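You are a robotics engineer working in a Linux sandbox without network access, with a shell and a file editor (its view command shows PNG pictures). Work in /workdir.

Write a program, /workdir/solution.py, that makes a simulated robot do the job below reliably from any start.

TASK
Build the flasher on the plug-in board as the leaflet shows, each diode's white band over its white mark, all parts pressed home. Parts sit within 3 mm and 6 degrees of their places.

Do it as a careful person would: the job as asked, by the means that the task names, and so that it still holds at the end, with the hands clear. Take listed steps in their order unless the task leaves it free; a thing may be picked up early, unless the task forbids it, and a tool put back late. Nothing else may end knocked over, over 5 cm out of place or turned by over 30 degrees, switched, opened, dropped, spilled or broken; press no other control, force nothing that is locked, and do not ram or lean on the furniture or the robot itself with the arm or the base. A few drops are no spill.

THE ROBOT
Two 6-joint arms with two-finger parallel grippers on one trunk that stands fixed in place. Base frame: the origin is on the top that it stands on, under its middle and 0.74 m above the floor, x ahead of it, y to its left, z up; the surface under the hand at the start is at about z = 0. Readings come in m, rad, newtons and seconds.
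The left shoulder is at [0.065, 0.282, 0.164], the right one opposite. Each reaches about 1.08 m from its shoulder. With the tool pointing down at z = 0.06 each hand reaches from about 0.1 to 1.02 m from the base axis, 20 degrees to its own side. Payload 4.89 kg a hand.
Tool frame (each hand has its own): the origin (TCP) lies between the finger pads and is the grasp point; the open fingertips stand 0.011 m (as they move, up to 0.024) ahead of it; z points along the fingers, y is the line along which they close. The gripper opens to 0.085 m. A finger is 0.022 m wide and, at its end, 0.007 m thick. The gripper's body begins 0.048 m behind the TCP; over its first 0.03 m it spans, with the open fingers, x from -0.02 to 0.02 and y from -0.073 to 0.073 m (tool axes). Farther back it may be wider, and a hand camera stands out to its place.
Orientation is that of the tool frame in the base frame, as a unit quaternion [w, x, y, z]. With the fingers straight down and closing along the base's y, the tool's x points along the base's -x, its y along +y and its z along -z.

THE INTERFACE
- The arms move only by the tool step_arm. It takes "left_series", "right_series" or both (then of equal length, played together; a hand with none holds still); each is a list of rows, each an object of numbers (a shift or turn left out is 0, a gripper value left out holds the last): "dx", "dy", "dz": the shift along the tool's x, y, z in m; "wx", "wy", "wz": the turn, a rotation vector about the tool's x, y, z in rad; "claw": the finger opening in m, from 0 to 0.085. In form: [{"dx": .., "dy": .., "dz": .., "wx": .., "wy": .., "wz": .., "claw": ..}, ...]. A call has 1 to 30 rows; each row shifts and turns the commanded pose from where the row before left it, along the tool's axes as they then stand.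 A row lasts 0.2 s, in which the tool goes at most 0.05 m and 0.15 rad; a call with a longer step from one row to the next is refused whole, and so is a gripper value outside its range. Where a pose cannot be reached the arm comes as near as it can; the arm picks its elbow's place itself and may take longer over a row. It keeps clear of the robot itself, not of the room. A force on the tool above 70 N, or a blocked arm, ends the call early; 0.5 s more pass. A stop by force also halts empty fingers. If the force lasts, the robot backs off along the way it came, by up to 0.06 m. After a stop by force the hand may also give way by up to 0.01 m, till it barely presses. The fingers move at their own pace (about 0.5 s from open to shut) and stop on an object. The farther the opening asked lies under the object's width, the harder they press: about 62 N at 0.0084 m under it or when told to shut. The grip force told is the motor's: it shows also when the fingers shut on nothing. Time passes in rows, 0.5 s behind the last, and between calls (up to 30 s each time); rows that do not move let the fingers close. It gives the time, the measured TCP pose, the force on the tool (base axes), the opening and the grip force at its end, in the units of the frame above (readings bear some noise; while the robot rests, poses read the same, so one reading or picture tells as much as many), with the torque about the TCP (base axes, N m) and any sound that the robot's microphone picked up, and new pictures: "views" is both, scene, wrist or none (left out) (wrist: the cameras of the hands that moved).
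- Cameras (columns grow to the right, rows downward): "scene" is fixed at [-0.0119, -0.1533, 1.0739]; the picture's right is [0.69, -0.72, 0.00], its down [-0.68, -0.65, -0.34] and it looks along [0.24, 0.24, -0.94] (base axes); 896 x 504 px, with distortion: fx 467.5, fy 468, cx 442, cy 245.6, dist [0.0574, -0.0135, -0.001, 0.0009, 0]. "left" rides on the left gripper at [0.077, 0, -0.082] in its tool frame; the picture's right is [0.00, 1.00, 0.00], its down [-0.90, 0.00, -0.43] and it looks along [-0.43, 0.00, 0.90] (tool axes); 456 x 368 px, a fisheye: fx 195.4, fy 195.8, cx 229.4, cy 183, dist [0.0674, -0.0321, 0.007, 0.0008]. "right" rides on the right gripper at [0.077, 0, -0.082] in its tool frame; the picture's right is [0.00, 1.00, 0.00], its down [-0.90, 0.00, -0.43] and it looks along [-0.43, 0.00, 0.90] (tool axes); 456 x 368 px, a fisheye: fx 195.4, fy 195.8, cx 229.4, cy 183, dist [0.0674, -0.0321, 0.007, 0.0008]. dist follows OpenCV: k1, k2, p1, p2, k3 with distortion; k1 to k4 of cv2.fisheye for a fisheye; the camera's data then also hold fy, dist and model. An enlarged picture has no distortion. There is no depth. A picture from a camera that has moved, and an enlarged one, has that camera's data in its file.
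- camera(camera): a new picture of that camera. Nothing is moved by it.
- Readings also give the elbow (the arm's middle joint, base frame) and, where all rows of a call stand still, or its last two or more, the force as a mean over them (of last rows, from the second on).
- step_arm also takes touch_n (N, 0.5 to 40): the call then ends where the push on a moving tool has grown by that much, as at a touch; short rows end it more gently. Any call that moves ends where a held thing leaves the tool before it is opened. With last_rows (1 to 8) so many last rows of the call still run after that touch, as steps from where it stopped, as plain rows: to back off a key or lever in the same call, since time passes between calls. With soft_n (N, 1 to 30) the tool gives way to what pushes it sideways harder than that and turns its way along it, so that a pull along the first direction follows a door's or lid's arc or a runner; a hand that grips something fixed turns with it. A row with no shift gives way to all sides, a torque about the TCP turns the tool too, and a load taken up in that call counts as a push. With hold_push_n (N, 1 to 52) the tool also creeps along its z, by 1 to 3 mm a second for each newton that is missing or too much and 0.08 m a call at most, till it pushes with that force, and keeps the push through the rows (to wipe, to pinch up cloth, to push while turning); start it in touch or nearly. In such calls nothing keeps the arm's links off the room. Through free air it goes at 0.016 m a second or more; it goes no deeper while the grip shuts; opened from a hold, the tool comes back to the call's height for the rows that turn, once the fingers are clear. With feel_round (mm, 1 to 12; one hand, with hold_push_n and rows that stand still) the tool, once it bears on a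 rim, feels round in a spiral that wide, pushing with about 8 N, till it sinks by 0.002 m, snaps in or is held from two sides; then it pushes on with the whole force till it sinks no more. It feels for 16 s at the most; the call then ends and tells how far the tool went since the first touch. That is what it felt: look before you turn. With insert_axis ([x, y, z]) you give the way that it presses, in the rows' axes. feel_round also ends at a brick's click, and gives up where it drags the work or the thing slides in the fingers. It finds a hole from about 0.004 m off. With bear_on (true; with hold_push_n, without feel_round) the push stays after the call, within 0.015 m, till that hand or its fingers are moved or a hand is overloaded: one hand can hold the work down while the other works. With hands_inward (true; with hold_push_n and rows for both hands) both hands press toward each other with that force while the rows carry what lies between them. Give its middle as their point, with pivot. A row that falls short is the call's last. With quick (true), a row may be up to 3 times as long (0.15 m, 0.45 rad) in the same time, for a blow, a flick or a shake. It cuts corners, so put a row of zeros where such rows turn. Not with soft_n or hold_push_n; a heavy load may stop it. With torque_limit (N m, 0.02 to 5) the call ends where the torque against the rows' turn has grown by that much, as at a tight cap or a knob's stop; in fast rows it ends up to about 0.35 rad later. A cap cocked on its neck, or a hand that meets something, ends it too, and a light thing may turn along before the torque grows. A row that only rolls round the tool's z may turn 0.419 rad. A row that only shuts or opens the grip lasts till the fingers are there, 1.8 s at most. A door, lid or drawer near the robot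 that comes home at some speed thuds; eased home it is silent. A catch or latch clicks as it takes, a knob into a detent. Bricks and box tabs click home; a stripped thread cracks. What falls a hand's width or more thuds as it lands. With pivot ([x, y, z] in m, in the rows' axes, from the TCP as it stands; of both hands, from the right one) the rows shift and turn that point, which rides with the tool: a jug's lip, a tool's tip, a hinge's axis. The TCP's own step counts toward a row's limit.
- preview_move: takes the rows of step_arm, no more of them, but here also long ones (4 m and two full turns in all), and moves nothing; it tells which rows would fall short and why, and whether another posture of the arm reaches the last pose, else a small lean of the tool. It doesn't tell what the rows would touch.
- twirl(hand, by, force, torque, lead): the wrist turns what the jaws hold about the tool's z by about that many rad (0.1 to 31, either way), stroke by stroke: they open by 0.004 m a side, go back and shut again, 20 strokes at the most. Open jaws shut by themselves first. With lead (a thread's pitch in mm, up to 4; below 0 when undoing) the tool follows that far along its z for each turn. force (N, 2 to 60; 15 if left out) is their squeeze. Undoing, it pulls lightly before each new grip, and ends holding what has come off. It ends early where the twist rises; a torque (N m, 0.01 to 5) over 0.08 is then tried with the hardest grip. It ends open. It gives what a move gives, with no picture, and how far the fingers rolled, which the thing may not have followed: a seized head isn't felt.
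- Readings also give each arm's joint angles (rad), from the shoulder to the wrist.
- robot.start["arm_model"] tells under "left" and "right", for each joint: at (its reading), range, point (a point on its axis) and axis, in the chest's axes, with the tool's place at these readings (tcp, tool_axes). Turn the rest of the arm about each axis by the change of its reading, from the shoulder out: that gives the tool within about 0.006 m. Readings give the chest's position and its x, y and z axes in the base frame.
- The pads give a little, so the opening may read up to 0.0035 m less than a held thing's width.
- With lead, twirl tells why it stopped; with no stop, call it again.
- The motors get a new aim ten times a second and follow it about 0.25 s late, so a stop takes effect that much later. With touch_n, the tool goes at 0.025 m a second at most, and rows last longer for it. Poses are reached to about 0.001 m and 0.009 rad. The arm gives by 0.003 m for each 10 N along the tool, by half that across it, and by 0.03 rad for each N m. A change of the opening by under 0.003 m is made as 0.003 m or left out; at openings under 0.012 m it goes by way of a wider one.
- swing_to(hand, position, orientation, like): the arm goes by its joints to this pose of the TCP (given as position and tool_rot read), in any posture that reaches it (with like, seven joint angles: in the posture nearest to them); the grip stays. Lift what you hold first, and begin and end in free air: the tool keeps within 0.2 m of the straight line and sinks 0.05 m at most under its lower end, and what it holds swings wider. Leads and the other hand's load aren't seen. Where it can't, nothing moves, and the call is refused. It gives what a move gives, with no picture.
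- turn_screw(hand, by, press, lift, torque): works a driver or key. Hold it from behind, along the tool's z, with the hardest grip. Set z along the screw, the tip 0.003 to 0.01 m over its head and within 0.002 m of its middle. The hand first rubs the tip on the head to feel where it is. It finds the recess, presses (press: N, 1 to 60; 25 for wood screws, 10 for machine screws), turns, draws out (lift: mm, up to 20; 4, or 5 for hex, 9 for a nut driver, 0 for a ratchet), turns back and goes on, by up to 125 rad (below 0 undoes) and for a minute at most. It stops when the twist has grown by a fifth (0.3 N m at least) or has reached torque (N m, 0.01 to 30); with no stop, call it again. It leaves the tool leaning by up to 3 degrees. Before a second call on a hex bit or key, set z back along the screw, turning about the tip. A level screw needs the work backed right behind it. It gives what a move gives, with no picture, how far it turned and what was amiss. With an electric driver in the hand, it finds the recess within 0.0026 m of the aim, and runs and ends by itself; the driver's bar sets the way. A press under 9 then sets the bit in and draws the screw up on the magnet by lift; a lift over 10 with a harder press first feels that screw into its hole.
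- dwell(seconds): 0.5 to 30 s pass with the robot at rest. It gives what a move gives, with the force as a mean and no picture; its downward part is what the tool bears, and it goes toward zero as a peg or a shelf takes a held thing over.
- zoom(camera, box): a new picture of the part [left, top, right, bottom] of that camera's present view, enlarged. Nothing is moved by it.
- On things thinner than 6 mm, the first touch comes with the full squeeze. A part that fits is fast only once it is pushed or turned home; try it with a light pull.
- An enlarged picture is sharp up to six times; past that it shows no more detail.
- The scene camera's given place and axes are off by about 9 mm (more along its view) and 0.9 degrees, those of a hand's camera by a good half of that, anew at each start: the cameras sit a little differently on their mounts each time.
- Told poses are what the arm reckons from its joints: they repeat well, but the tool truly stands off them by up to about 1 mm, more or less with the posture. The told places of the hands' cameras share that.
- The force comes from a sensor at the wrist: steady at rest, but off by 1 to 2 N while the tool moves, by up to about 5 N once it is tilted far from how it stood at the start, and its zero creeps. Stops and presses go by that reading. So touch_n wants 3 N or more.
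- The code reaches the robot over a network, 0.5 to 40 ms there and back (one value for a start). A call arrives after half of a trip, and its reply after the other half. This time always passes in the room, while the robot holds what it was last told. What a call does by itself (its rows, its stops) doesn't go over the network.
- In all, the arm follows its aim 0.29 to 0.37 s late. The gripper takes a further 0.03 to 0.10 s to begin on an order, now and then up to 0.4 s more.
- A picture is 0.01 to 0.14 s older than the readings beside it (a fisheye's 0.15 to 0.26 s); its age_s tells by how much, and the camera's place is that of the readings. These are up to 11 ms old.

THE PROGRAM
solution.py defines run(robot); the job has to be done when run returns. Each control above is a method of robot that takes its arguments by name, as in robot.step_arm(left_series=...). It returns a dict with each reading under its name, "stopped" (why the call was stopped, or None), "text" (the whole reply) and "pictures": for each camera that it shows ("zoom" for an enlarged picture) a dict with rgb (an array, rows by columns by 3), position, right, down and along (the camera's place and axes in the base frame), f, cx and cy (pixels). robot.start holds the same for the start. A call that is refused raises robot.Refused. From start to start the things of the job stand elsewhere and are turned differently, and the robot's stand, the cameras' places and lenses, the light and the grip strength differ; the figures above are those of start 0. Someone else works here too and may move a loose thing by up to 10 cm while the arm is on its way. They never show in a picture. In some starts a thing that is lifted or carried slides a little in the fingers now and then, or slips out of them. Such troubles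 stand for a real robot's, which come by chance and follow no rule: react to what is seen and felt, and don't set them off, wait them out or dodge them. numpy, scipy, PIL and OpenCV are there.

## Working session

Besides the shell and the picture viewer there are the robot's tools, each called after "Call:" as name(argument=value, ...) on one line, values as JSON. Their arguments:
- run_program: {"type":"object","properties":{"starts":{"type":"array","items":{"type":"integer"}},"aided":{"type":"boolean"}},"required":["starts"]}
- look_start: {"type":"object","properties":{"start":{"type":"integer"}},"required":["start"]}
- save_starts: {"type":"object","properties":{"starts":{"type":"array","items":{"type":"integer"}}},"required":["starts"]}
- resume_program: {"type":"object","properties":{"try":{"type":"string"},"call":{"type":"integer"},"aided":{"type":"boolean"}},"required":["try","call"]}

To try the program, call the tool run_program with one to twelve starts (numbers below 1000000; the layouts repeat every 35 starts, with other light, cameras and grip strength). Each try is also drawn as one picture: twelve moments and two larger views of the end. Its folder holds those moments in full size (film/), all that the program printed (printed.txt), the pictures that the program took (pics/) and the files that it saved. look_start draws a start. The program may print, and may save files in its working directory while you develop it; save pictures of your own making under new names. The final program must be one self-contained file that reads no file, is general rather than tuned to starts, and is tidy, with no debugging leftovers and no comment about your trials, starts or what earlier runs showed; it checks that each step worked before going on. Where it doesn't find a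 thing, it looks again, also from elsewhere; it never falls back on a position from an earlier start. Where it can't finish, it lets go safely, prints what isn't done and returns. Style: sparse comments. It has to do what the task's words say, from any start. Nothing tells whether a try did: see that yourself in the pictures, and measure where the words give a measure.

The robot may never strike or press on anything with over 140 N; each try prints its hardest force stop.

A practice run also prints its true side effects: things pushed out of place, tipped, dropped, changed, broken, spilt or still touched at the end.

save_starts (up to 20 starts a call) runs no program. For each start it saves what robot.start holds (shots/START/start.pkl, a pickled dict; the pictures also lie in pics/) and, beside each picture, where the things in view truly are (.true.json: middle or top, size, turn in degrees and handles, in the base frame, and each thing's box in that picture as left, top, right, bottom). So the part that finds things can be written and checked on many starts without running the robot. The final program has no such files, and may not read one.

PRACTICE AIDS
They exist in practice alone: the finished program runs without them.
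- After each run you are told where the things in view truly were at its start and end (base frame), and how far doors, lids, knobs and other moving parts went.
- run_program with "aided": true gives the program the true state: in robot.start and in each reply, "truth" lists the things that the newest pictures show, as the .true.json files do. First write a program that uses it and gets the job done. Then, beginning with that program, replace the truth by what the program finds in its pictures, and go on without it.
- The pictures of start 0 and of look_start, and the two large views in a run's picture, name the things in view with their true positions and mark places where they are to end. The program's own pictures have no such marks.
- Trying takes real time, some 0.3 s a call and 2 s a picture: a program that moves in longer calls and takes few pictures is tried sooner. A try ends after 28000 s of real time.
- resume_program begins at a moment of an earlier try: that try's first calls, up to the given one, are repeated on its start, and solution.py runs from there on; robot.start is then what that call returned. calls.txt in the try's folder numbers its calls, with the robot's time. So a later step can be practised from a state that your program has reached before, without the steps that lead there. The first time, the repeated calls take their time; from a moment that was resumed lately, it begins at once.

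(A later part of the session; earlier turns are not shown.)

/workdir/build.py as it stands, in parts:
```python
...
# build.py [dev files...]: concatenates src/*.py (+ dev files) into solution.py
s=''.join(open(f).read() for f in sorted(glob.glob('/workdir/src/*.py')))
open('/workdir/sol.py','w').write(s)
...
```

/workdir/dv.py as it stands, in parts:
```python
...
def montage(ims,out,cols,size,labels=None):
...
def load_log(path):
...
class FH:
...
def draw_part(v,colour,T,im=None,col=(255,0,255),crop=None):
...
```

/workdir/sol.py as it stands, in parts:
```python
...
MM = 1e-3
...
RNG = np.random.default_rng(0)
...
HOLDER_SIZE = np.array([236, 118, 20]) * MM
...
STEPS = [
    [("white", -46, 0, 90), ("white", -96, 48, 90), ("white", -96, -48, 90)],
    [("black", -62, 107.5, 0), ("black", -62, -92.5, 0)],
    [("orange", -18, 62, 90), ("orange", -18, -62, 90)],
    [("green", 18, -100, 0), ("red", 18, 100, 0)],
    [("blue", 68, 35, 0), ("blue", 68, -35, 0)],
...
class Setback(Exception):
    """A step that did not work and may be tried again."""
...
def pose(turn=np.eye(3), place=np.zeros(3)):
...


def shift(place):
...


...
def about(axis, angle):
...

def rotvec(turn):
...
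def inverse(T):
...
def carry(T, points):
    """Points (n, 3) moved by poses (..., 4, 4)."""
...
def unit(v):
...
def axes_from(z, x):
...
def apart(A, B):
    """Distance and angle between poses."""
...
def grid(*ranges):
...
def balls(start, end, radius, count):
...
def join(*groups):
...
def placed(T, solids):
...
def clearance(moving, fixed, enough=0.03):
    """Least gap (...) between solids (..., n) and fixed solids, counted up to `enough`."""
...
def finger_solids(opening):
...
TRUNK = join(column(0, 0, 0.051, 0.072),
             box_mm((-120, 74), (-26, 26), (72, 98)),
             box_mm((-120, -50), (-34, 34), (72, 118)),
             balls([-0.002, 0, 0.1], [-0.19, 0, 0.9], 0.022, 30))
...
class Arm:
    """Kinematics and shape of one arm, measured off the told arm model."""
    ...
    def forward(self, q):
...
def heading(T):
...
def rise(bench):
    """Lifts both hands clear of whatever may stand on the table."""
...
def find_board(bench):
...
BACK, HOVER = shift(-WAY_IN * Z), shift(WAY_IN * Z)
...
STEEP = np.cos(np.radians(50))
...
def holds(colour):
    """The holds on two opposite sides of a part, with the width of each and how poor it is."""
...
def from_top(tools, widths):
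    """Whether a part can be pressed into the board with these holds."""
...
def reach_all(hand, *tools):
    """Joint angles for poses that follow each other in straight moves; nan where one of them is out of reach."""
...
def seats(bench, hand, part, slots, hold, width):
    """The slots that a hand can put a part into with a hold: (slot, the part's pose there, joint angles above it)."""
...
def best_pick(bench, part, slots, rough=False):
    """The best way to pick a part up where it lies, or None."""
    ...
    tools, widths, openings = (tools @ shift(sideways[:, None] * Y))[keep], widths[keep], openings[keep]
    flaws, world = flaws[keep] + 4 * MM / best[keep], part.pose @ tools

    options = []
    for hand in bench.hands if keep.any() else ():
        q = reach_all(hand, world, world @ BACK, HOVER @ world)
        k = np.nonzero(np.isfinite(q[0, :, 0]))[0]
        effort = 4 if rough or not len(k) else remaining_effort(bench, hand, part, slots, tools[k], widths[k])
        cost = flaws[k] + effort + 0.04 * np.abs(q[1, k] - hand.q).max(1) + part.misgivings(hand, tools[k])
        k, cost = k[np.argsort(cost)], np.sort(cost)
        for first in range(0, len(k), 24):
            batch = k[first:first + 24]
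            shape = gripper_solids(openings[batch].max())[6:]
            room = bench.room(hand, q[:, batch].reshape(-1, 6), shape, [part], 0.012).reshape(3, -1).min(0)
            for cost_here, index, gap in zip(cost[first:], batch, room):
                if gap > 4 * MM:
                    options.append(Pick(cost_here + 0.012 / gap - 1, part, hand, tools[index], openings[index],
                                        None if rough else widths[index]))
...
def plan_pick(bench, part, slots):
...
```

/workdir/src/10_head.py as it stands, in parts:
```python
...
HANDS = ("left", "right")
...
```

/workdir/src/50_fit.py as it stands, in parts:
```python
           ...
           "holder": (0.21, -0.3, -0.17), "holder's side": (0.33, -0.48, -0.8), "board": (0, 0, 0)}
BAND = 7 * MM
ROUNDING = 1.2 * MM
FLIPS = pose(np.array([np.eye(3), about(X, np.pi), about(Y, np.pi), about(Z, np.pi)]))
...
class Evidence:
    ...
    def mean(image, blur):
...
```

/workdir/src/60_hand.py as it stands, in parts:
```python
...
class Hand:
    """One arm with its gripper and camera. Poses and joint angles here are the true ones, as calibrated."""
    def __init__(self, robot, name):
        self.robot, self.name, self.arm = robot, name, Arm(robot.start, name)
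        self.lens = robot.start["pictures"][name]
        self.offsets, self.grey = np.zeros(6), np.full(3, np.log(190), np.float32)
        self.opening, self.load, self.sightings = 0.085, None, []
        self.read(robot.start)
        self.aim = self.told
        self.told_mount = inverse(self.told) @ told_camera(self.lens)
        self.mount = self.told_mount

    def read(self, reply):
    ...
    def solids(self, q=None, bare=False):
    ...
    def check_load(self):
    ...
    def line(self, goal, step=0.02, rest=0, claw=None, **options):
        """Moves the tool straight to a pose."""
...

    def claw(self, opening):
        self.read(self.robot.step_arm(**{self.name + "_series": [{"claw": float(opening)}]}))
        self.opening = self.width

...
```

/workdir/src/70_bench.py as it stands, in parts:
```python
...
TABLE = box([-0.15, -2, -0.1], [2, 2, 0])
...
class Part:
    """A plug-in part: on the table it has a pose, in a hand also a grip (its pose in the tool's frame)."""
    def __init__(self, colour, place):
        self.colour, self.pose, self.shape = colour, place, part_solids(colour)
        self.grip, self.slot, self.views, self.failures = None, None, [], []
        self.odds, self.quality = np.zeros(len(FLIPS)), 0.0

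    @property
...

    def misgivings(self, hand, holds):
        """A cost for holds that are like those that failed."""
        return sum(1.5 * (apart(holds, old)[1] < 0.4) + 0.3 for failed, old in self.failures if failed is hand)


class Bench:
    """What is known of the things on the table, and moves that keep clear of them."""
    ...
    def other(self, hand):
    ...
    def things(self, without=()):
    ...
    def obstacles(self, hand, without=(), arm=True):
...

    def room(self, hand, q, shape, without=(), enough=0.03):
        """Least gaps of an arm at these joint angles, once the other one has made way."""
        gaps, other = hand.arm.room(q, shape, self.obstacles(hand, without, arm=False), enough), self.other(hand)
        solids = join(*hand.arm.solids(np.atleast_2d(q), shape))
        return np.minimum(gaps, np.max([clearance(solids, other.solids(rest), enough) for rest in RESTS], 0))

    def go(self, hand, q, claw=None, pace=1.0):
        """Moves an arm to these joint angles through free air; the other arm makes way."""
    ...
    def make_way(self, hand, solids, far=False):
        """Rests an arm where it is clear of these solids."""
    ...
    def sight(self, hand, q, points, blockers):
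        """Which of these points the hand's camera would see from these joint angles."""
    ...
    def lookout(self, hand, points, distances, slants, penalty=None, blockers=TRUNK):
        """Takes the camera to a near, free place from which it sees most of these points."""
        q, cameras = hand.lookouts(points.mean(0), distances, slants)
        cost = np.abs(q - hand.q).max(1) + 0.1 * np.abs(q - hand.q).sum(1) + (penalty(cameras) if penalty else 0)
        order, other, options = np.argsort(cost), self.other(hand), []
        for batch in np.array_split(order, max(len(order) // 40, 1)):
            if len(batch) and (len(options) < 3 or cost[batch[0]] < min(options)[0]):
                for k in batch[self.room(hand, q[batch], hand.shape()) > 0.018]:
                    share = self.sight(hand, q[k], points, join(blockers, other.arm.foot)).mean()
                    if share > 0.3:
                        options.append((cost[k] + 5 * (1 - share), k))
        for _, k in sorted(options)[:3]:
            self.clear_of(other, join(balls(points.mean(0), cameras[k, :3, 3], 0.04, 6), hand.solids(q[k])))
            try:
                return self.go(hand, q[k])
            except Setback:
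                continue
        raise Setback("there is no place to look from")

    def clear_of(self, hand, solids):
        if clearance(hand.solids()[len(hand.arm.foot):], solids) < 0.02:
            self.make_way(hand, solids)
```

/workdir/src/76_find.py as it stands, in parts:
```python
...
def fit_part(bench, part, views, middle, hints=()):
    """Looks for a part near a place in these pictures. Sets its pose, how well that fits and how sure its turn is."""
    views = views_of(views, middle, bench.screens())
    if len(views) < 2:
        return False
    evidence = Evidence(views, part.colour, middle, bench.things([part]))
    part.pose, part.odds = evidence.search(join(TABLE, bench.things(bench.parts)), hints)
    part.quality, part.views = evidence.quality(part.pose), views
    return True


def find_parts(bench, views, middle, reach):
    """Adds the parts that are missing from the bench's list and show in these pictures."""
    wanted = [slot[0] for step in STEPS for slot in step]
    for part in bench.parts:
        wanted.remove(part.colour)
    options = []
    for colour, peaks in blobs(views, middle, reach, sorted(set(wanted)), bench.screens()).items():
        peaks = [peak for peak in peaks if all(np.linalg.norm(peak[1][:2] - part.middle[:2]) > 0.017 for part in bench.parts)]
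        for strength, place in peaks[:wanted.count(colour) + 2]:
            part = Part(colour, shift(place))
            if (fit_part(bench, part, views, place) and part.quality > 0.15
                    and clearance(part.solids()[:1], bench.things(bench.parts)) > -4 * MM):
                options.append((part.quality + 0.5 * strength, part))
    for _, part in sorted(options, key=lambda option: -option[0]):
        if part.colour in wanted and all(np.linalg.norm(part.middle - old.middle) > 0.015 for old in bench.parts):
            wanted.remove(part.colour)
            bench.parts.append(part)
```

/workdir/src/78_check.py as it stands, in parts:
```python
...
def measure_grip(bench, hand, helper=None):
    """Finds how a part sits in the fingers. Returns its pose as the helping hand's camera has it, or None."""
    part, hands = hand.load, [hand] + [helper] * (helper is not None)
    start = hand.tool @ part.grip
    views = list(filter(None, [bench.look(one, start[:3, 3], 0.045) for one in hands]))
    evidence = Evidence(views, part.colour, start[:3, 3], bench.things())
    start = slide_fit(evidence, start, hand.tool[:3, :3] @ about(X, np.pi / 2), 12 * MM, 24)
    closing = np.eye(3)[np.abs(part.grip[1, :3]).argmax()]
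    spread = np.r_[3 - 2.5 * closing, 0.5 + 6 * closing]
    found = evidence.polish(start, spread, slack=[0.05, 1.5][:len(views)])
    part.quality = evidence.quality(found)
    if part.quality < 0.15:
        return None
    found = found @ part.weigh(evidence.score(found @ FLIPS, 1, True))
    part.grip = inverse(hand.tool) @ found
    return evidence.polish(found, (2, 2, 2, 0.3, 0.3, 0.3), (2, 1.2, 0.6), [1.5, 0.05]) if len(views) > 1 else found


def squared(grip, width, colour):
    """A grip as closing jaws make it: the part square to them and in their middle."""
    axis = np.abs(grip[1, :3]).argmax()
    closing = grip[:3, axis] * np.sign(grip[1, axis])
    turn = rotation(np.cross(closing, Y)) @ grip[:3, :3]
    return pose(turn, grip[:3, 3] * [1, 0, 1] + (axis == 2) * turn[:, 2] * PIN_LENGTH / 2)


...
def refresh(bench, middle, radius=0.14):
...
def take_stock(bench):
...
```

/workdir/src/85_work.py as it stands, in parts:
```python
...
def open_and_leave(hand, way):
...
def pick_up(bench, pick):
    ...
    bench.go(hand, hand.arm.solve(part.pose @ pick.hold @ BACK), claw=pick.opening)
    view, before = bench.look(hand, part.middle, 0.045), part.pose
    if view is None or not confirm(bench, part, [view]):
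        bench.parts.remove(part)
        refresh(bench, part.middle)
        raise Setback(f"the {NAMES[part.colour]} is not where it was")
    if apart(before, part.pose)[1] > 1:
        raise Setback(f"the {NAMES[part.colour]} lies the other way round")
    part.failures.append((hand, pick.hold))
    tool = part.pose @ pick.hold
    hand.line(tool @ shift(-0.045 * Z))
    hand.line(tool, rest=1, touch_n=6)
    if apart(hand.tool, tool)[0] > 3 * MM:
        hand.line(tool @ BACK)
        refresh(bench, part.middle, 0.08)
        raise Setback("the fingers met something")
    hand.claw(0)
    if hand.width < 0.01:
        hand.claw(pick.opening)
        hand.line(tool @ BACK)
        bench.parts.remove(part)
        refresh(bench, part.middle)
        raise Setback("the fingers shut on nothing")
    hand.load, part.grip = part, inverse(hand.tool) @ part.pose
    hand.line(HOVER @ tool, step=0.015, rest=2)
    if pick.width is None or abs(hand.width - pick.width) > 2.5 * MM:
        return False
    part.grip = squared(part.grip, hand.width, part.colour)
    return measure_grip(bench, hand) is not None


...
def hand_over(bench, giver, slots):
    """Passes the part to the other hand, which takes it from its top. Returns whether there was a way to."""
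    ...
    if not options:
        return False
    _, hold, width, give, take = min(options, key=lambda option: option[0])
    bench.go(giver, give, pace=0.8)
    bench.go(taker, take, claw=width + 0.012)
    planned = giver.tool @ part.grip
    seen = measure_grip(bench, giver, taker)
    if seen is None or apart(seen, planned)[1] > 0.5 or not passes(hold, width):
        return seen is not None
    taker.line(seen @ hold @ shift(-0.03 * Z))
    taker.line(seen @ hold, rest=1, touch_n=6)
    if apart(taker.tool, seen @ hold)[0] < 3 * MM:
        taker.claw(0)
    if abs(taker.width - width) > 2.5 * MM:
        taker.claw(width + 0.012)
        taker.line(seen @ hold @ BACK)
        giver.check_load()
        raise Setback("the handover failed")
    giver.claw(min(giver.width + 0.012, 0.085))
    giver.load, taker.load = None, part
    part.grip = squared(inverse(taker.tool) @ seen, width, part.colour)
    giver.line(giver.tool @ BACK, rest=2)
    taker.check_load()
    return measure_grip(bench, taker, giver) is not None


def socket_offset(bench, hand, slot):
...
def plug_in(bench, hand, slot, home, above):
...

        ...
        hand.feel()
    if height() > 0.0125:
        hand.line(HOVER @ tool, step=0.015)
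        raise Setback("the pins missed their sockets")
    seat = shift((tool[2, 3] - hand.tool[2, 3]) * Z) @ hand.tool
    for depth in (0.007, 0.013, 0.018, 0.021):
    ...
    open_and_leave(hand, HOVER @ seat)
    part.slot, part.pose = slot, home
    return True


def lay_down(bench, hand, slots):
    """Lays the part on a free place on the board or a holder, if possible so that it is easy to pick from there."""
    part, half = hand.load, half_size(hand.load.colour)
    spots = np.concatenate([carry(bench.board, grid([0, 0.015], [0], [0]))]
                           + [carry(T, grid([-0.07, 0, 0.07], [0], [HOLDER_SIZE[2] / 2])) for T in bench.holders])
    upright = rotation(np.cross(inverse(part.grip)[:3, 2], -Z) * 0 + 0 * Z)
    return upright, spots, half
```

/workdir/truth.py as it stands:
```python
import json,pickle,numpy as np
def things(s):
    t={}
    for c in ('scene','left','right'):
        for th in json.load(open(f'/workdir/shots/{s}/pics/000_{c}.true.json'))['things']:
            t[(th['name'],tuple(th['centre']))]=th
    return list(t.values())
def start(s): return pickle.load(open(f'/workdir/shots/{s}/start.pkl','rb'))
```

```bash
cd /workdir && python3 - <<'E'
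def sub(f,a,b,n=1):
    f='/workdir/src/'+f; s=open(f).read(); assert a in s,(f,a); open(f,'w').write(s.replace(a,b,n))
s=open('src/85_work.py').read()
s=s[:s.index('def lay_down')]+'''def lay_down(bench, hand, slots):
    """Lays the part on a free place of the board or a holder, if possible so that it is easy to go on from there."""
    part, own = hand.load, inverse(hand.load.grip)
    spots = [carry(T, grid([-0.075, -0.025, 0.025, 0.075], [0], [HOLDER_SIZE[2] / 2])) for T in bench.holders]
    if any(slot[0] == part.colour for slot in slots):
        spots.append(carry(bench.board, grid([0.005], [0], [0])))
    ups = [(-own[:3, 2], 3)] + [(up, cost) for up, cost in ((Y, 0), (-Y, 0), (X, 1), (-X, 1), (-Z, 1))
                                if part.quality > SEEN and -up @ own[:3, 2] > STEEP - 0.05]
    shape = join(part.shape, placed(own, finger_solids(hand.width)))
    fixed, options = bench.things(bench.parts), []
    for up, cost in ups:
        turn = axes_from(up, own[:3, 1] + 0.1 * own[:3, 0]).T
        lowest = 0.03 - clearance(placed(pose(turn, 0.1 * Z), shape), TABLE, 1) + 0.07
        yaws = about(Z, heading(bench.board) + np.arange(12) * np.pi / 6)
        places = pose((yaws @ turn)[:, None], np.concatenate(spots) + lowest * Z).reshape(-1, 4, 4)
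        q = reach_all(hand, places @ own, HOVER @ places @ own)
        for k in np.nonzero(np.isfinite(q[0, :, 0]))[0]:
            options.append((cost + 0.1 * np.abs(q[1, k] - hand.q).max() + RNG.random() / 2, places[k], q[:, k], cost < 3))
    loose, chosen = join(TRUNK, *(other.solids() for other in bench.parts if other is not part)), []
    for cost, place, q, steady in sorted(options, key=lambda option: option[0]):
        shape = hand.shape(hand.width + 0.012)
        if clearance(placed(place @ own, shape), loose) > 0.008 and bench.room(hand, q, shape).min() > -MM:
            onward = best_pick(bench, Part(part.colour, place), slots) if steady else None
            chosen.append((cost / 3 + (onward.cost if onward else 6), place, q[1], steady))
            if len(chosen) == 20 or chosen[-1][0] < 2.2:
                break
    if not chosen:
        raise Setback("there is no place to lay the part down")
    _, place, above, steady = min(chosen, key=lambda option: option[0])
    bench.go(hand, above, pace=0.8)
    hand.line(shift(0.03 * Z) @ place @ own)
    hand.line(shift(0.001 * Z) @ place @ own, touch_n=4)
    open_and_leave(hand, HOVER @ place @ own)
    part.pose = place
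    if not steady:
        bench.parts.remove(part)
        refresh(bench, part.middle, 0.07)


'''
s=s.replace("lowest = 0.03 - clearance(placed(pose(turn, 0.1 * Z), shape), TABLE, 1) + 0.07","lowest = 0.1 - clearance(placed(pose(turn, 0.1 * Z), shape), TABLE, 1)")
s=s.replace("    shape = join(part.shape, placed(own, finger_solids(hand.width)))\n    fixed, options = bench.things(bench.parts), []\n","    shape, options = join(part.shape, placed(own, finger_solids(hand.width))), []\n")
s=s.replace('''    part.failures.append((hand, pick.hold))
    tool = part.pose @ pick.hold
''','''    tool = part.pose @ pick.hold
    hand.tried.append(tool)
''')
s=s.replace('''    hand.load, part.grip = part, inverse(hand.tool) @ part.pose
''','''    hand.load, part.grip, part.quality, part.moves = part, inverse(hand.tool) @ part.pose, 0.0, 0
''')
s=s.replace('''    if pick.width is None or abs(hand.width - pick.width) > 2.5 * MM:
        return False
    part.grip = squared(part.grip, hand.width, part.colour)
    return measure_grip(bench, hand) is not None
''','''    part.square = pick.width is not None and abs(hand.width - pick.width) < 2.5 * MM
    if part.square:
        part.grip = squared(part.grip, part.colour)
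        measure_grip(bench, hand)
''')
s=s.replace("        return seen is not None\n","        return True\n").replace("squared(inverse(taker.tool) @ seen, width, part.colour)","squared(inverse(taker.tool) @ seen)").replace("squared(part.grip, part.colour)","squared(part.grip)")
s=s.replace("    return measure_grip(bench, taker, giver) is not None\n","    measure_grip(bench, taker, giver)\n    return True\n")
s=s.replace('''> 0.1:
        return False
''','''> 0.1:
        return
''').replace('''    part.slot, part.pose = slot, home
    return True
''','''    part.slot, part.pose = slot, home
''').replace('''        hand.line(HOVER @ tool, step=0.015)
        raise Setback("the pins''','''        hand.line(HOVER @ tool, step=0.015)
        part.quality, part.odds = 0.0, 0 * part.odds
        raise Setback("the pins''')
open('src/85_work.py','w').write(s)
sub('78_check.py','def squared(grip, width, colour):','def squared(grip):')
sub('78_check.py','if part.quality < 0.15:','if part.quality < SEEN:')
sub('76_find.py','part.quality > 0.15','part.quality > SEEN')
sub('50_fit.py','BAND = 7 * MM\n','SEEN, SURE = 0.15, 5\nBAND = 7 * MM\n')
sub('78_check.py','def squared(','''def inspect(bench, hand):
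    """Brings the other hand's camera to a held part and measures the grip with both."""
    helper, part = bench.other(hand), hand.load
    if hand.tool[2, 3] < 0.12:
        hand.line(HOVER @ hand.tool)
    place = hand.tool @ part.grip
    points = carry(place, grid([-0.015, 0.015], [-0.012, 0.012], [-0.025, 0.01]))
    bench.lookout(helper, points, [0.16, 0.22, 0.3], [45, 65, 80],
                  lambda cameras: 3 * np.abs(unit(cameras[:, :3, 3] - place[:3, 3]) @ place[:3, 2]))
    measure_grip(bench, hand, helper)


def squared(''')
sub('70_bench.py','''        self.grip, self.slot, self.views, self.failures = None, None, [], []
        self.odds, self.quality = np.zeros(len(FLIPS)), 0.0
''','''        self.odds, self.quality, self.views = np.zeros(len(FLIPS)), 0.0, []
        self.grip, self.square, self.moves, self.slot = None, False, 0, None
''')
sub('70_bench.py','''
    def misgivings(self, hand, holds):
        """A cost for holds that are like those that failed."""
        return sum(1.5 * (apart(holds, old)[1] < 0.4) + 0.3 for failed, old in self.failures if failed is hand)
''','')
sub('70_bench.py','''    def room(self, hand, q, shape, without=(), enough=0.03):
        """Least gaps of an arm at these joint angles, once the other one has made way."""
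''','''    def room(self, hand, q, shape, without=(), enough=0.03, yielding=True):
        """Least gaps of an arm at these joint angles, once the other one has made way if it is to."""
        if not yielding:
            return hand.arm.room(q, shape, self.obstacles(hand, without), enough)
''')
sub('70_bench.py','''        order, other, options = np.argsort(cost), self.other(hand), []
''','''        order, other, options = np.argsort(cost), self.other(hand), []
        blockers = join(blockers, other.arm.foot if other.load is None else other.solids(bare=True))
''')
sub('70_bench.py','''self.room(hand, q[batch], hand.shape()) > 0.018]:
                    share = self.sight(hand, q[k], points, join(blockers, other.arm.foot)).mean()''','''self.room(hand, q[batch], hand.shape(), yielding=other.load is None) > 0.018]:
                    share = self.sight(hand, q[k], points, blockers).mean()''')
sub('70_bench.py','''        if clearance(hand.solids()[len''','''        if hand.load is None and clearance(hand.solids()[len''')
sub('60_hand.py','self.opening, self.load, self.sightings = 0.085, None, []','self.opening, self.load, self.sightings, self.tried = 0.085, None, [], []')
sub('60_hand.py','''    def claw(self''','''    def feel(self):
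        """Feels round for the sockets under a part that bears on the board."""
        self.read(self.robot.step_arm(**{self.name + "_series": [{"dz": 0.0}] * 5}, hold_push_n=12, feel_round=4,
                                      insert_axis=(-self.tool[2, :3]).tolist()))
        self.aim = self.told
        self.check_load()

    def claw(self''')
sub('80_holds.py',''' + part.misgivings(hand, tools[k])
''','''
        for gap, angle in (apart(world[k], old) for old in hand.tried):
            cost += (gap < 0.03) * (0.3 + 1.5 * (angle < 0.4))
''')
E
cat > src/90_run.py <<'E'
# ---------------------------------------------------------------- the job

def open_slots(bench, step):
    return [slot for slot in step if all(part.slot != slot for part in bench.parts)]


def fetch(bench, slots):
    """Picks up a part for one of these slots, or else one that is in the way of it."""
    def cheapest(parts):
        picks = filter(None, (plan_pick(bench, part, slots) for part in parts))
        return min(picks, key=lambda pick: pick.cost, default=None)

    loose = [part for part in bench.parts if part.slot is None]
    wanted = [part for part in loose if any(slot[0] == part.colour for slot in slots)]
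    pick = cheapest(wanted) or cheapest(part for part in loose if part not in wanted and any(
        np.linalg.norm(part.middle - other.middle) < 0.075 for other in wanted))
    if pick is not None:
        pick_up(bench, pick)
    elif wanted:
        refresh(bench, wanted[0].middle, 0.08)
    else:
        take_stock(bench)


def carry_on(bench, hand, slots):
    """Takes the next step with the part that a hand holds."""
    part = hand.load
    part.moves += 1
    if part.square and part.moves < 8 and any(slot[0] == part.colour for slot in slots):
        hold = inverse(part.grip)
        places = seats(bench, hand, part, slots, hold, hand.width) if from_top(hold, hand.width) else []
        if part.quality < SEEN or (places and part.lead < SURE and part.moves < 5):
            part.moves += 1
            return inspect(bench, hand)
        if places:
            return plug_in(bench, hand, *min(places, key=lambda place: np.abs(place[2] - hand.q).max()))
        if hand_over(bench, hand, slots):
            return None
    return lay_down(bench, hand, slots)


def complete(bench, step):
    lost = None
    for _ in range(25 * len(step)):
        slots = open_slots(bench, step)
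        if not slots:
            return True
        hand = next((hand for hand in bench.hands if hand.load), None)
        try:
            if lost is not None:
                middle, lost = lost.middle, None
                refresh(bench, middle, 0.16)
            elif hand is None:
                fetch(bench, slots)
            else:
                carry_on(bench, hand, slots)
        except Slip as slip:
            lost = slip.args[0]
            bench.parts.remove(lost)
        except Setback as setback:
            print("trying again:", setback)
    return False


def run(robot):
    bench = Bench(robot)
    rise(bench)
    find_board(bench)
    take_stock(bench)
    all(complete(bench, step) for step in STEPS)
    for hand in bench.hands:
        bench.make_way(hand, balls(bench.board[:3, 3], bench.board[:3, 3] + 0.5 * Z, 0.2, 3))
E
cat > dev/log.py <<'E'
import pickle, time, sys, traceback, os
_LOG = open("log.txt", "w", buffering=1); _PK = open("log.pkl", "wb"); _N = [0, 0.0, 0]; _B = []
np.set_printoptions(precision=4, suppress=True, linewidth=200)
def log(*a): print(f"[{_N[2]} {_N[1]:.0f}s]", *a, file=_LOG)
def dump(kind, **d): pickle.dump(dict(kind=kind, call=_N[2], **d), _PK); _PK.flush()
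def dump_view(v):
    d = {k: x for k, x in v.__dict__.items() if k in ("camera", "f", "centre", "robot", "told", "joints", "n")}
    d["png"] = cv2.imencode(".png", v.rgb)[1]; d["hand"] = v.hand.name
    return d
def mm(v): return np.round(np.asarray(v) * 1e3, 1).tolist()
def dpose(A, B):
    D = inverse(A) @ B
    return f"d{mm(D[:3, 3])} r{np.round(np.degrees(rotvec(D[:3, :3])), 1).tolist()}"
def state():
    b = _B[0]
    return dict(board=b.board, holders=b.holders, leaflet=b.leaflet,
                parts=[{**p.__dict__, "views": [v.n for v in p.views]} for p in b.parts],
                hands=[dict(mount=h.mount, offsets=h.offsets, grey=h.grey, opening=h.opening, aim=h.aim, told=h.told, joints=h.joints, width=h.width,
                            tried=h.tried, load=b.parts.index(h.load) if h.load in b.parts else None) for h in b.hands])
_look = Bench.look
def _logged_look(self, hand, middle, radius):
    v = _look(self, hand, middle, radius)
    if v is not None:
        _N[0] += 1; v.n = _N[0]
        dump("view", view=dump_view(v), by=sys._getframe(1).f_code.co_name, middle=middle.copy(), radius=radius)
    return v
Bench.look = _logged_look
_route = Arm.route
def _logged_route(self, *a, **k):
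    t = time.process_time(); r = _route(self, *a, **k)
    if r is None or time.process_time() - t > 2:
        log("route", self.side, "failed" if r is None else len(r), round(time.process_time() - t, 1)); dump("route", side=self.side, args=a, kw=k)
    return r
Arm.route = _logged_route
_CALLS = open("follow.txt", "w", buffering=1)
_follow = Hand.follow
def _logged_follow(self, path, claw=None, **o):
    goal = self.arm.forward(np.asarray(path)[-1] - self.offsets)
    try: return _follow(self, path, claw, **o)
    finally:
        f = sys._getframe(2)
        print(_N[2], f"{_N[1]:.1f}", self.name[0], f.f_code.co_name, len(path), o or "", mm(self.told[:3, 3]), "miss", mm(self.told[:3, 3] - goal[:3, 3]), round(float(np.degrees(apart(goal, self.told)[1])), 2),
              "F", self.force.round(1).tolist(), "w", mm(self.width), file=_CALLS)
Hand.follow = _logged_follow
def wrap(name, before=None, after=None, keep=False):
    f = globals()[name]
    def g(*a, **k):
        if keep: dump("state", at=name, state=state(), view=_N[0])
        t = time.process_time(); memo = before(*a, **k) if before else None
        try: r = f(*a, **k)
        except (Setback, Slip) as e:
            log(name, "raised", type(e).__name__, e if isinstance(e, Setback) else mm(e.args[0].middle)); raise
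        if after: after(memo, r, *a, **k)
        if time.process_time() - t > 8: log(name, "cpu", round(time.process_time() - t))
        return r
    globals()[name] = g
def _pick(bench, k):
    w = k.part.pose @ k.hold
    log("PICK", k.part.colour, k.hand.name, "rough" if k.width is None else "xyz"[np.abs(k.hold[:3, 1]).argmax()], f"cost {k.cost:.1f} tilt {np.degrees(np.arccos(min(-w[2, 2], 1))):.0f} open {k.opening * 1e3:.0f}", mm(k.part.middle), "up", k.part.pose[2, :3].round(2), f"lead {k.part.lead:.0f}")
wrap("pick_up", _pick)
wrap("fetch", keep=True); wrap("carry_on", keep=True)
def _confirm(old, r, bench, part, views):
    if not r or len(views) == 1: log("  confirm", part.colour, r, "views", [v.n for v in views], dpose(old, part.pose), f"lead {part.lead:.0f}", "" if r else mm(part.middle))
    dump("fit", colour=part.colour, pose=part.pose, views=[v.n for v in views], ok=r, by="confirm")
wrap("confirm", lambda b, p, v: p.pose, _confirm)
def _grip(old, r, bench, hand, helper=None):
    p = hand.load
    log("  grip", hand.name[0], "view", _N[0], f"q {p.quality:.2f} lead {p.lead:.0f}", "NONE" if r is None else dpose(old, p.grip), "at", mm(p.grip[:3, 3]), "other " + dpose(hand.tool @ p.grip, r).split(" r")[0] if helper and r is not None else "")
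    dump("fit", colour=p.colour, pose=hand.tool @ p.grip, views=[_N[0] - 1, _N[0]] if helper else [_N[0]], ok=r is not None, by="grip")
wrap("measure_grip", lambda b, h, helper=None: h.load.grip, _grip)
wrap("socket_offset", None, lambda m, r, *a: log("  sockets", mm(r), "view", _N[0]))
wrap("hand_over", lambda b, g, s: log("HANDOVER from", g.name), lambda m, r, *a: r or log("  no way"))
wrap("plug_in", lambda b, h, slot, *a: log("PLUG", h.name, slot))
wrap("lay_down", lambda b, h, s: log("LAY", h.name))
wrap("inspect", lambda b, h: log("INSPECT"))
wrap("refresh", lambda b, m, r=0.14: log("REFRESH", mm(m), r), lambda m, r, b, *a: log("  parts", len(b.parts)))
wrap("take_stock", lambda b: log("STOCK"), lambda m, r, b: log("  parts", len(b.parts), [(p.colour[:3], round(p.quality, 2), round(p.lead)) for p in b.parts]))
class Proxy:
    def __init__(self, robot): self._r = robot; self.start = robot.start; self.Refused = robot.Refused
    def __getattr__(self, name):
        f = getattr(self._r, name)
        def call(**k):
            r = f(**k); _N[2] += 1; _N[1] = r.get("time_s", _N[1])
            if r.get("stopped") or "heard" in r["text"] or "feel_round" in k:
                log("   ", name, {a: (len(b) if isinstance(b, list) else b) for a, b in k.items()}, str(r.get("stopped"))[:150], [l for l in r["text"].split("\n") if "heard" in l])
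            return r
        return call
_Bench = Bench.__init__
def _init(self, robot):
    _Bench(self, Proxy(robot)); _B.append(self)
Bench.__init__ = _init
_run = run
def run(robot):
    t = time.time()
    try: _run(robot)
    except BaseException:
        log(traceback.format_exc()); print(traceback.format_exc()[-600:])
    dump("state", at="end", state=state(), view=_N[0])
    print("seated", sum(p.slot is not None for p in _B[0].parts), "cpu", round(time.process_time()), "wall", round(time.time() - t), "robot", round(_N[1]))
E
cat > dev/short.py <<'E'
_complete = complete
def complete(bench, step):
    return STEPS.index(step) < 2 and _complete(bench, step)
E
python3 build.py log short && python3 t7.py 0 && python3 -m pyflakes sol.py 2>&1 | head
```

```text
0 5s whi:rx1.6 whi:lx1.6 whi:rz2.5 bla:rx1.6 bla:rx1.7 ora:rx1.6 ora:rx2.0 red:rx1.7 gre:lz2.7 blu:rx1.6 blu:rx1.6 bei:ry0.8 bei:lx2.1
python3.13: No module named pyflakes
```

Call:
run_program(starts=[6,22])

```text
start 6: the program ran to its end; ended at 1497 s after 1627 calls; force stops 0; side effects: fl link0 is still touched; picture: runs/015_start6/film.png
truly, at the start (base frame, m): white link plug middle [0.581, 0.35, 0.009], turned 35.0 degrees; beige resistor middle [0.484, 0.374, 0.009], turned -150.0 degrees; red diode middle [0.231, 0.397, 0.009], turned -112.0 degrees; orange capacitor middle [0.362, 0.439, 0.009], turned 104.0 degrees; blue resistor middle [0.509, 0.186, 0.021], turned 163.0 degrees; white link plug middle [0.096, 0.043, 0.009], turned -165.0 degrees; black transistor middle [0.489, 0.287, 0.015], turned -10.0 degrees; orange capacitor middle [0.162, -0.102, 0.009], turned -119.0 degrees; blue resistor middle [0.492, -0.105, 0.009], turned -67.0 degrees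; green diode middle [0.139, -0.308, 0.009], turned -73.0 degrees; white link plug middle [0.225, -0.351, 0.009], turned 18.0 degrees; beige resistor middle [0.104, -0.212, 0.009], turned -52.0 degrees; black transistor middle [0.486, -0.196, 0.015], turned 55.0 degrees; flasher leaflet middle [0.641, 0.076, 0.133], turned -88.0 degrees; parts holder middle [0.33, 0.29, 0.01], turned -90.0 degrees; parts holder middle [0.33, -0.21, 0.01], turned -90.0 degrees
truly, at the end (base frame, m): white link plug middle [0.434, 0.56, 0.394], turned -140.0 degrees; beige resistor middle [0.484, 0.374, 0.009], turned -150.0 degrees; red diode middle [0.231, 0.397, 0.009], turned -112.0 degrees; orange capacitor middle [0.362, 0.439, 0.009], turned 104.0 degrees; blue resistor middle [0.509, 0.186, 0.021], turned 163.0 degrees; white link plug middle [0.234, -0.008, 0.028], turned 90.0 degrees; black transistor middle [0.489, 0.287, 0.015], turned -10.0 degrees; orange capacitor middle [0.162, -0.102, 0.009], turned -119.0 degrees; blue resistor middle [0.492, -0.105, 0.009], turned -67.0 degrees; green diode middle [0.139, -0.308, 0.009], turned -73.0 degrees; white link plug middle [0.234, 0.088, 0.028], turned 90.0 degrees; beige resistor middle [0.104, -0.212, 0.009], turned -52.0 degrees; black transistor middle [0.486, -0.196, 0.015], turned 55.0 degrees; horseshoe core middle [0.43, -0.645, 0.036], turned -86.0 degrees; red coil middle [0.332, -0.67, 0.024], turned -96.0 degrees; thumb nut middle [0.305, -0.58, 0.007], turned -90.0 degrees
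truly, parts that move: teal kit box lid flap turns from 90 (shut) to 0 (open) degrees: 0 at the start, 0 to 0 on the way, 0 at the end
trying again: the link plug is not where it was
trying again: the handover failed
seated 2 cpu 274 wall 1490 robot 1497

start 22: the program ran to its end; ended at 2126 s after 2540 calls; force stops 0; side effects: none; picture: runs/015_start22/film.png
truly, at the start (base frame, m): white link plug middle [0.158, 0.009, 0.009], turned -34.0 degrees; beige resistor middle [0.245, 0.419, 0.009], turned -108.0 degrees; red diode middle [0.363, 0.415, 0.009], turned -111.0 degrees; orange capacitor middle [0.37, 0.208, 0.019], turned 36.0 degrees; blue resistor middle [0.483, 0.208, 0.009], turned 12.0 degrees; white link plug middle [0.056, 0.26, 0.009], turned 83.0 degrees; black transistor middle [0.485, -0.006, 0.015], turned -48.0 degrees; orange capacitor middle [0.488, -0.185, 0.009], turned -130.0 degrees; blue resistor middle [0.255, -0.13, 0.009], turned 62.0 degrees; green diode middle [0.363, -0.341, 0.009], turned 128.0 degrees; white link plug middle [0.457, -0.12, 0.009], turned -134.0 degrees; beige resistor middle [0.076, -0.236, 0.009], turned -2.0 degrees; black transistor middle [0.223, -0.331, 0.015], turned -61.0 degrees; flasher leaflet middle [0.642, 0.023, 0.133], turned -89.0 degrees; horseshoe core middle [0.43, -0.645, 0.036], turned -86.0 degrees; thumb nut middle [0.305, -0.58, 0.007], turned -90.0 degrees
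truly, at the end (base frame, m): white link plug middle [0.284, 0.04, 0.028], turned 90.0 degrees; beige resistor middle [0.245, 0.419, 0.009], turned -108.0 degrees; red diode middle [0.363, 0.415, 0.009], turned -111.0 degrees; orange capacitor middle [0.37, 0.208, 0.019], turned 36.0 degrees; blue resistor middle [0.483, 0.208, 0.009], turned 12.0 degrees; white link plug middle [0.234, -0.008, 0.028], turned 90.0 degrees; black transistor middle [0.485, -0.006, 0.015], turned -48.0 degrees; orange capacitor middle [0.488, -0.185, 0.009], turned -130.0 degrees; blue resistor middle [0.255, -0.13, 0.009], turned 62.0 degrees; green diode middle [0.363, -0.341, 0.009], turned 128.0 degrees; white link plug middle [0.334, 0.039, 0.043], turned -96.0 degrees; beige resistor middle [0.076, -0.236, 0.009], turned -2.0 degrees; black transistor middle [0.223, -0.331, 0.015], turned -61.0 degrees; horseshoe core middle [0.43, -0.645, 0.036], turned -86.0 degrees; red coil middle [0.332, -0.67, 0.024], turned -96.0 degrees; thumb nut middle [0.305, -0.58, 0.007], turned -90.0 degrees
trying again: there is no place to look from
trying again: there is no place to look from
trying again: there is no place to look from
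trying again: there is no place to look from
seated 2 cpu 669 wall 2417 robot 2126
```

```bash
cd /workdir; cut -c1-220 runs/015_start6/log.txt | head -75
```

```text
[6 10s] STOCK
[130 90s]   parts 13 [('red', 0.59, 20), ('blu', 0.58, 35), ('blu', 0.58, 24), ('ora', 0.58, 23), ('bla', 0.6, 19), ('ora', 0.52, 22), ('gre', 0.49, 22), ('whi', 0.52, 18), ('bei', 0.54, 26), ('bei', 0.51, 19), ('whi', 0
[130 90s] take_stock cpu 17
[130 90s] PICK white left x cost 1.7 tilt 0 open 52 [228.5, -358.4, 9.0] up [-0.  1.  0.] lead 21
[134 114s]   confirm white True views [109] d[-0.1, -0.0, -0.3] r[0.0, 0.6, 0.0] lead 35 
[139 122s]   grip l view 110 q 0.07 lead 35 NONE at [0.6, 0.0, 16.5] 
[139 122s] INSPECT
[143 126s]   grip l view 112 q 0.20 lead 43 d[0.6, 0.1, 0.2] r[1.0, 0.1, 0.0] at [0.4, 0.6, 16.4] other d[0.1, 0.1, -0.1]
[143 126s] HANDOVER from left
[148 140s]   grip l view 114 q 0.43 lead 37 d[0.3, -0.6, 0.0] r[-0.9, -0.0, 0.1] at [0.4, 0.8, 17.0] other d[-0.5, 0.0, 0.5]
[155 147s]   grip r view 116 q 0.31 lead 36 d[0.3, -0.8, 0.5] r[-0.0, 0.1, -0.1] at [0.0, 0.8, 17.4] other d[0.2, -0.9, -0.5]
[155 147s] PLUG right ('white', -96, 48, 90)
[158 156s]   grip r view 117 q 0.24 lead 26 d[0.4, -0.1, 3.9] r[-0.1, 1.9, -0.1] at [0.5, 0.8, 13.5] 
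[159 156s]   sockets [0.0, -0.2, 0.0] view 118
[161 158s]     step_arm {'right_series': 4, 'touch_n': 7} stopped in row 4 (right hand): the force on the tool changed by as much as was asked; the commanded pose now lies on the row's line, as far along as t []
[163 168s]     step_arm {'right_series': 5, 'hold_push_n': 12, 'feel_round': 4, 'insert_axis': 3} stopped in row 5 (right hand): it sank and bears again, or is held from two sides; the commanded pose is now the measured 
[164 170s]     step_arm {'right_series': 6} None ['heard: snap']
[167 174s] PICK white left x cost 2.2 tilt 15 open 52 [585.7, 343.8, 9.0] up [ 0.  1. -0.] lead 18
[169 178s]   confirm white True views [119] d[0.4, -0.1, 0.0] r[-0.0, -0.2, -0.0] lead 33 
[174 185s]   grip l view 120 q 0.31 lead 31 d[0.8, -0.8, 0.5] r[0.1, -0.1, -0.0] at [-0.3, 0.8, 21.0] 
[174 185s] HANDOVER from left
[179 201s]   grip l view 122 q 0.43 lead 24 d[0.0, 0.7, -0.5] r[-0.3, 0.0, -0.0] at [-0.1, 0.8, 20.2] other d[-0.4, 0.2, 0.0]
[186 208s]   grip r view 124 q 0.29 lead 21 d[-0.8, 0.1, -0.1] r[-0.0, -1.0, -0.1] at [1.1, 0.1, 17.8] other d[0.9, -0.5, -0.6]
[186 208s] PLUG right ('white', -96, -48, 90)
[188 214s]   grip r view 125 q 0.30 lead 20 d[7.6, -0.5, 13.3] r[-0.0, 10.5, 0.1] at [-6.3, -0.4, 4.3] 
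[188 214s] HANDOVER from right
[188 214s]   no way
[188 214s] LAY right
[191 220s]     step_arm {'right_series': 2, 'touch_n': 4} stopped in row 2 (right hand): the force on the tool changed by as much as was asked; the commanded pose now lies on the row's line, as far along as t []
[193 223s] REFRESH [256.2, -209.9, 49.6] 0.07
[199 231s]   parts 12
[199 231s] PICK white left z cost 2.5 tilt 0 open 55 [95.3, 50.2, 9.0] up [-0. -1. -0.] lead 23
[201 235s]   confirm white True views [129] d[0.2, -0.1, -0.4] r[-0.0, -0.3, 0.0] lead 43 
[206 242s]   grip l view 130 q 0.22 lead 56 d[-1.8, 2.5, -0.1] r[-0.0, -0.0, 2.5] at [-5.4, -7.9, 18.1] 
[206 242s] HANDOVER from left
[211 256s]   grip l view 132 q 0.37 lead 48 d[0.1, -2.2, -0.4] r[0.2, 0.2, -2.5] at [-5.1, -7.6, 15.9] other d[0.5, -0.1, -0.6]
[218 263s]   grip r view 134 q 0.39 lead 41 d[-0.1, -0.4, 0.5] r[0.8, 0.1, -0.0] at [0.6, 0.1, 15.6] other d[-1.2, 0.0, -0.4]
[218 263s] PLUG right ('white', -96, -48, 90)
[220 267s]   grip r view 135 q 0.12 lead 41 NONE at [0.6, 0.1, 15.6] 
[220 267s] INSPECT
[224 271s]   grip r view 137 q 0.03 lead 41 NONE at [0.6, 0.1, 15.6] 
[224 271s] INSPECT
[227 273s]   grip r view 139 q 0.01 lead 41 NONE at [0.6, 0.1, 15.6] 
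[227 273s] INSPECT
[230 274s]   grip r view 141 q -0.01 lead 41 NONE at [0.6, 0.1, 15.6] 
[230 274s] LAY right
[236 289s] REFRESH [335.8, 40.1, 50.1] 0.07
[244 306s]   parts 12
[244 306s] PICK white left x cost 1.7 tilt 18 open 52 [334.6, 88.8, 46.0] up [0.3  0.95 0.06] lead 8
[246 312s]   confirm white False views [145] d[0.0, 0.0, 0.0] r[0.0, 0.0, 0.0] lead 8 [334.6, 88.8, 46.0]
[246 312s] REFRESH [334.6, 88.8, 46.0] 0.14
[254 328s]   parts 11
[254 328s] pick_up raised Setback the link plug is not where it was
[254 328s] fetch raised Setback the link plug is not where it was
[254 328s] STOCK
[373 386s]   parts 11 [('red', 0.59, 36), ('blu', 0.58, 26), ('blu', 0.58, 41), ('ora', 0.58, 40), ('bla', 0.6, 35), ('ora', 0.52, 35), ('gre', 0.49, 34), ('bei', 0.54, 41), ('bei', 0.51, 35), ('whi', 0.24, 26), ('bla', 
[373 386s] take_stock cpu 23
[373 386s] fetch cpu 23
[373 386s] STOCK
[487 448s]   parts 11 [('red', 0.59, 50), ('blu', 0.58, 20), ('blu', 0.58, 51), ('ora', 0.58, 49), ('bla', 0.6, 48), ('ora', 0.52, 47), ('gre', 0.49, 42), ('bei', 0.54, 52), ('bei', 0.51, 49), ('whi', 0.24, 26), ('bla', 
[487 448s] take_stock cpu 24
[487 448s] fetch cpu 24
[487 448s] STOCK
[599 514s]   parts 12 [('red', 0.59, 59), ('blu', 0.58, 14), ('blu', 0.58, 57), ('ora', 0.58, 58), ('bla', 0.6, 51), ('ora', 0.52, 52), ('gre', 0.49, 49), ('bei', 0.54, 61), ('bei', 0.51, 55), ('whi', 0.24, 26), ('bla', 
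[599 514s] take_stock cpu 23
[599 514s] fetch cpu 23
[599 514s] PICK white right y cost 0.6 tilt 0 open 32 [250.2, -212.7, 48.3] up [0. 0. 1.] lead 19
[601 531s]   confirm white True views [461] d[0.0, 0.0, 0.0] r[-0.0, 0.0, -0.0] lead 15 
[606 538s]   grip r view 462 q 0.26 lead 15 d[0.3, 0.3, 0.8] r[-0.0, 0.9, 0.1] at [-0.2, -0.3, 17.4] 
[606 538s] PLUG right ('white', -96, -48, 90)
[608 541s]   grip r view 463 q 0.34 lead 12 d[-3.0, 0.1, 12.6] r[0.0, 28.6, 0.0] at [-3.0, -0.4, 4.8] 
[608 541s] HANDOVER from right
[608 541s]   no way
[608 541s] LAY right
[611 546s]     step_arm {'right_series': 2, 'touch_n': 4} stopped in row 1 (right hand): the force on the tool changed by as much as was asked; the commanded pose now lies on the row's line, as far along as t []
```

```bash
cd /workdir && cat >> dv.py <<'E'

def load_run(run):
    L=load_log('/workdir/runs/'+run); V={e['view'].n:e['view'] for e in L if e['kind']=='view'}
    S=[e for e in L if e['kind']=='state']; H={n:FH(n,h['grey']) for n,h in zip(HANDS,S[-1]['state']['hands'])} if S else {n:FH(n,np.log(190)) for n in HANDS}
    for v in V.values(): v.hand=H[v.hand]
    return L,V
E
cat > sv.py <<'E'
# sv.py run cols size view numbers... : draws logged views with the fit made on them ('r' suffix = raw)
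from dv import *
import sys
L,V=load_run(sys.argv[1]); ims=[]
for a in sys.argv[4:]:
    n=int(a.rstrip('r')); v=V[n]; f=[e for e in L if e['kind']=='fit' and n in e['views']]
    ims.append(draw_part(v,f[0]['colour'],f[0]['pose']) if f and a[-1]!='r' else v.rgb)
montage(ims,'v/a.png',int(sys.argv[2]),int(sys.argv[3]),sys.argv[4:])
E
python3 sv.py 015_start6 4 380 110r 111 112 115r 116 117 125 135; grep -n "plug_in" runs/015_start6/follow.txt | head -8
```

```text
34:160 157.2 r plug_in 4  [234.2, 87.4, 69.4] miss [-0.3, 0.6, -0.2] 0.19 F [0.3, 0.5, 0.1] w 18.0
35:161 158.5 r plug_in 4 {'touch_n': 7} [234.0, 86.7, 62.0] miss [-0.5, -0.1, 8.4] 0.27 F [0.7, 0.3, -5.4] w 18.0
36:162 159.6 r plug_in 2  [234.1, 86.7, 62.4] miss [0.1, -0.0, 3.4] 0.13 F [-0.3, -0.9, 2.4] w 18.0
37:164 170.1 r plug_in 6  [233.9, 87.4, 54.0] miss [0.2, 1.0, 13.4] 0.67 F [-3.6, -4.6, 32.7] w 18.0
38:165 171.4 r plug_in 3  [233.9, 87.4, 54.0] miss [-0.0, 0.0, -0.0] 0.11 F [0.6, 1.0, 0.8] w 18.0
174:713 713.3 l plug_in 4  [234.5, -9.4, 73.4] miss [0.7, -0.2, -0.3] 0.54 F [-0.3, 0.9, 0.6] w 18.0
175:714 714.7 l plug_in 4 {'touch_n': 7} [233.9, -8.8, 66.6] miss [0.1, 0.4, 8.9] 0.41 F [-0.3, 1.2, -0.3] w 18.0
176:715 715.8 l plug_in 2  [234.0, -9.0, 66.1] miss [0.1, -0.2, 2.5] 0.31 F [-3.4, 4.4, 4.6] w 18.0
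```

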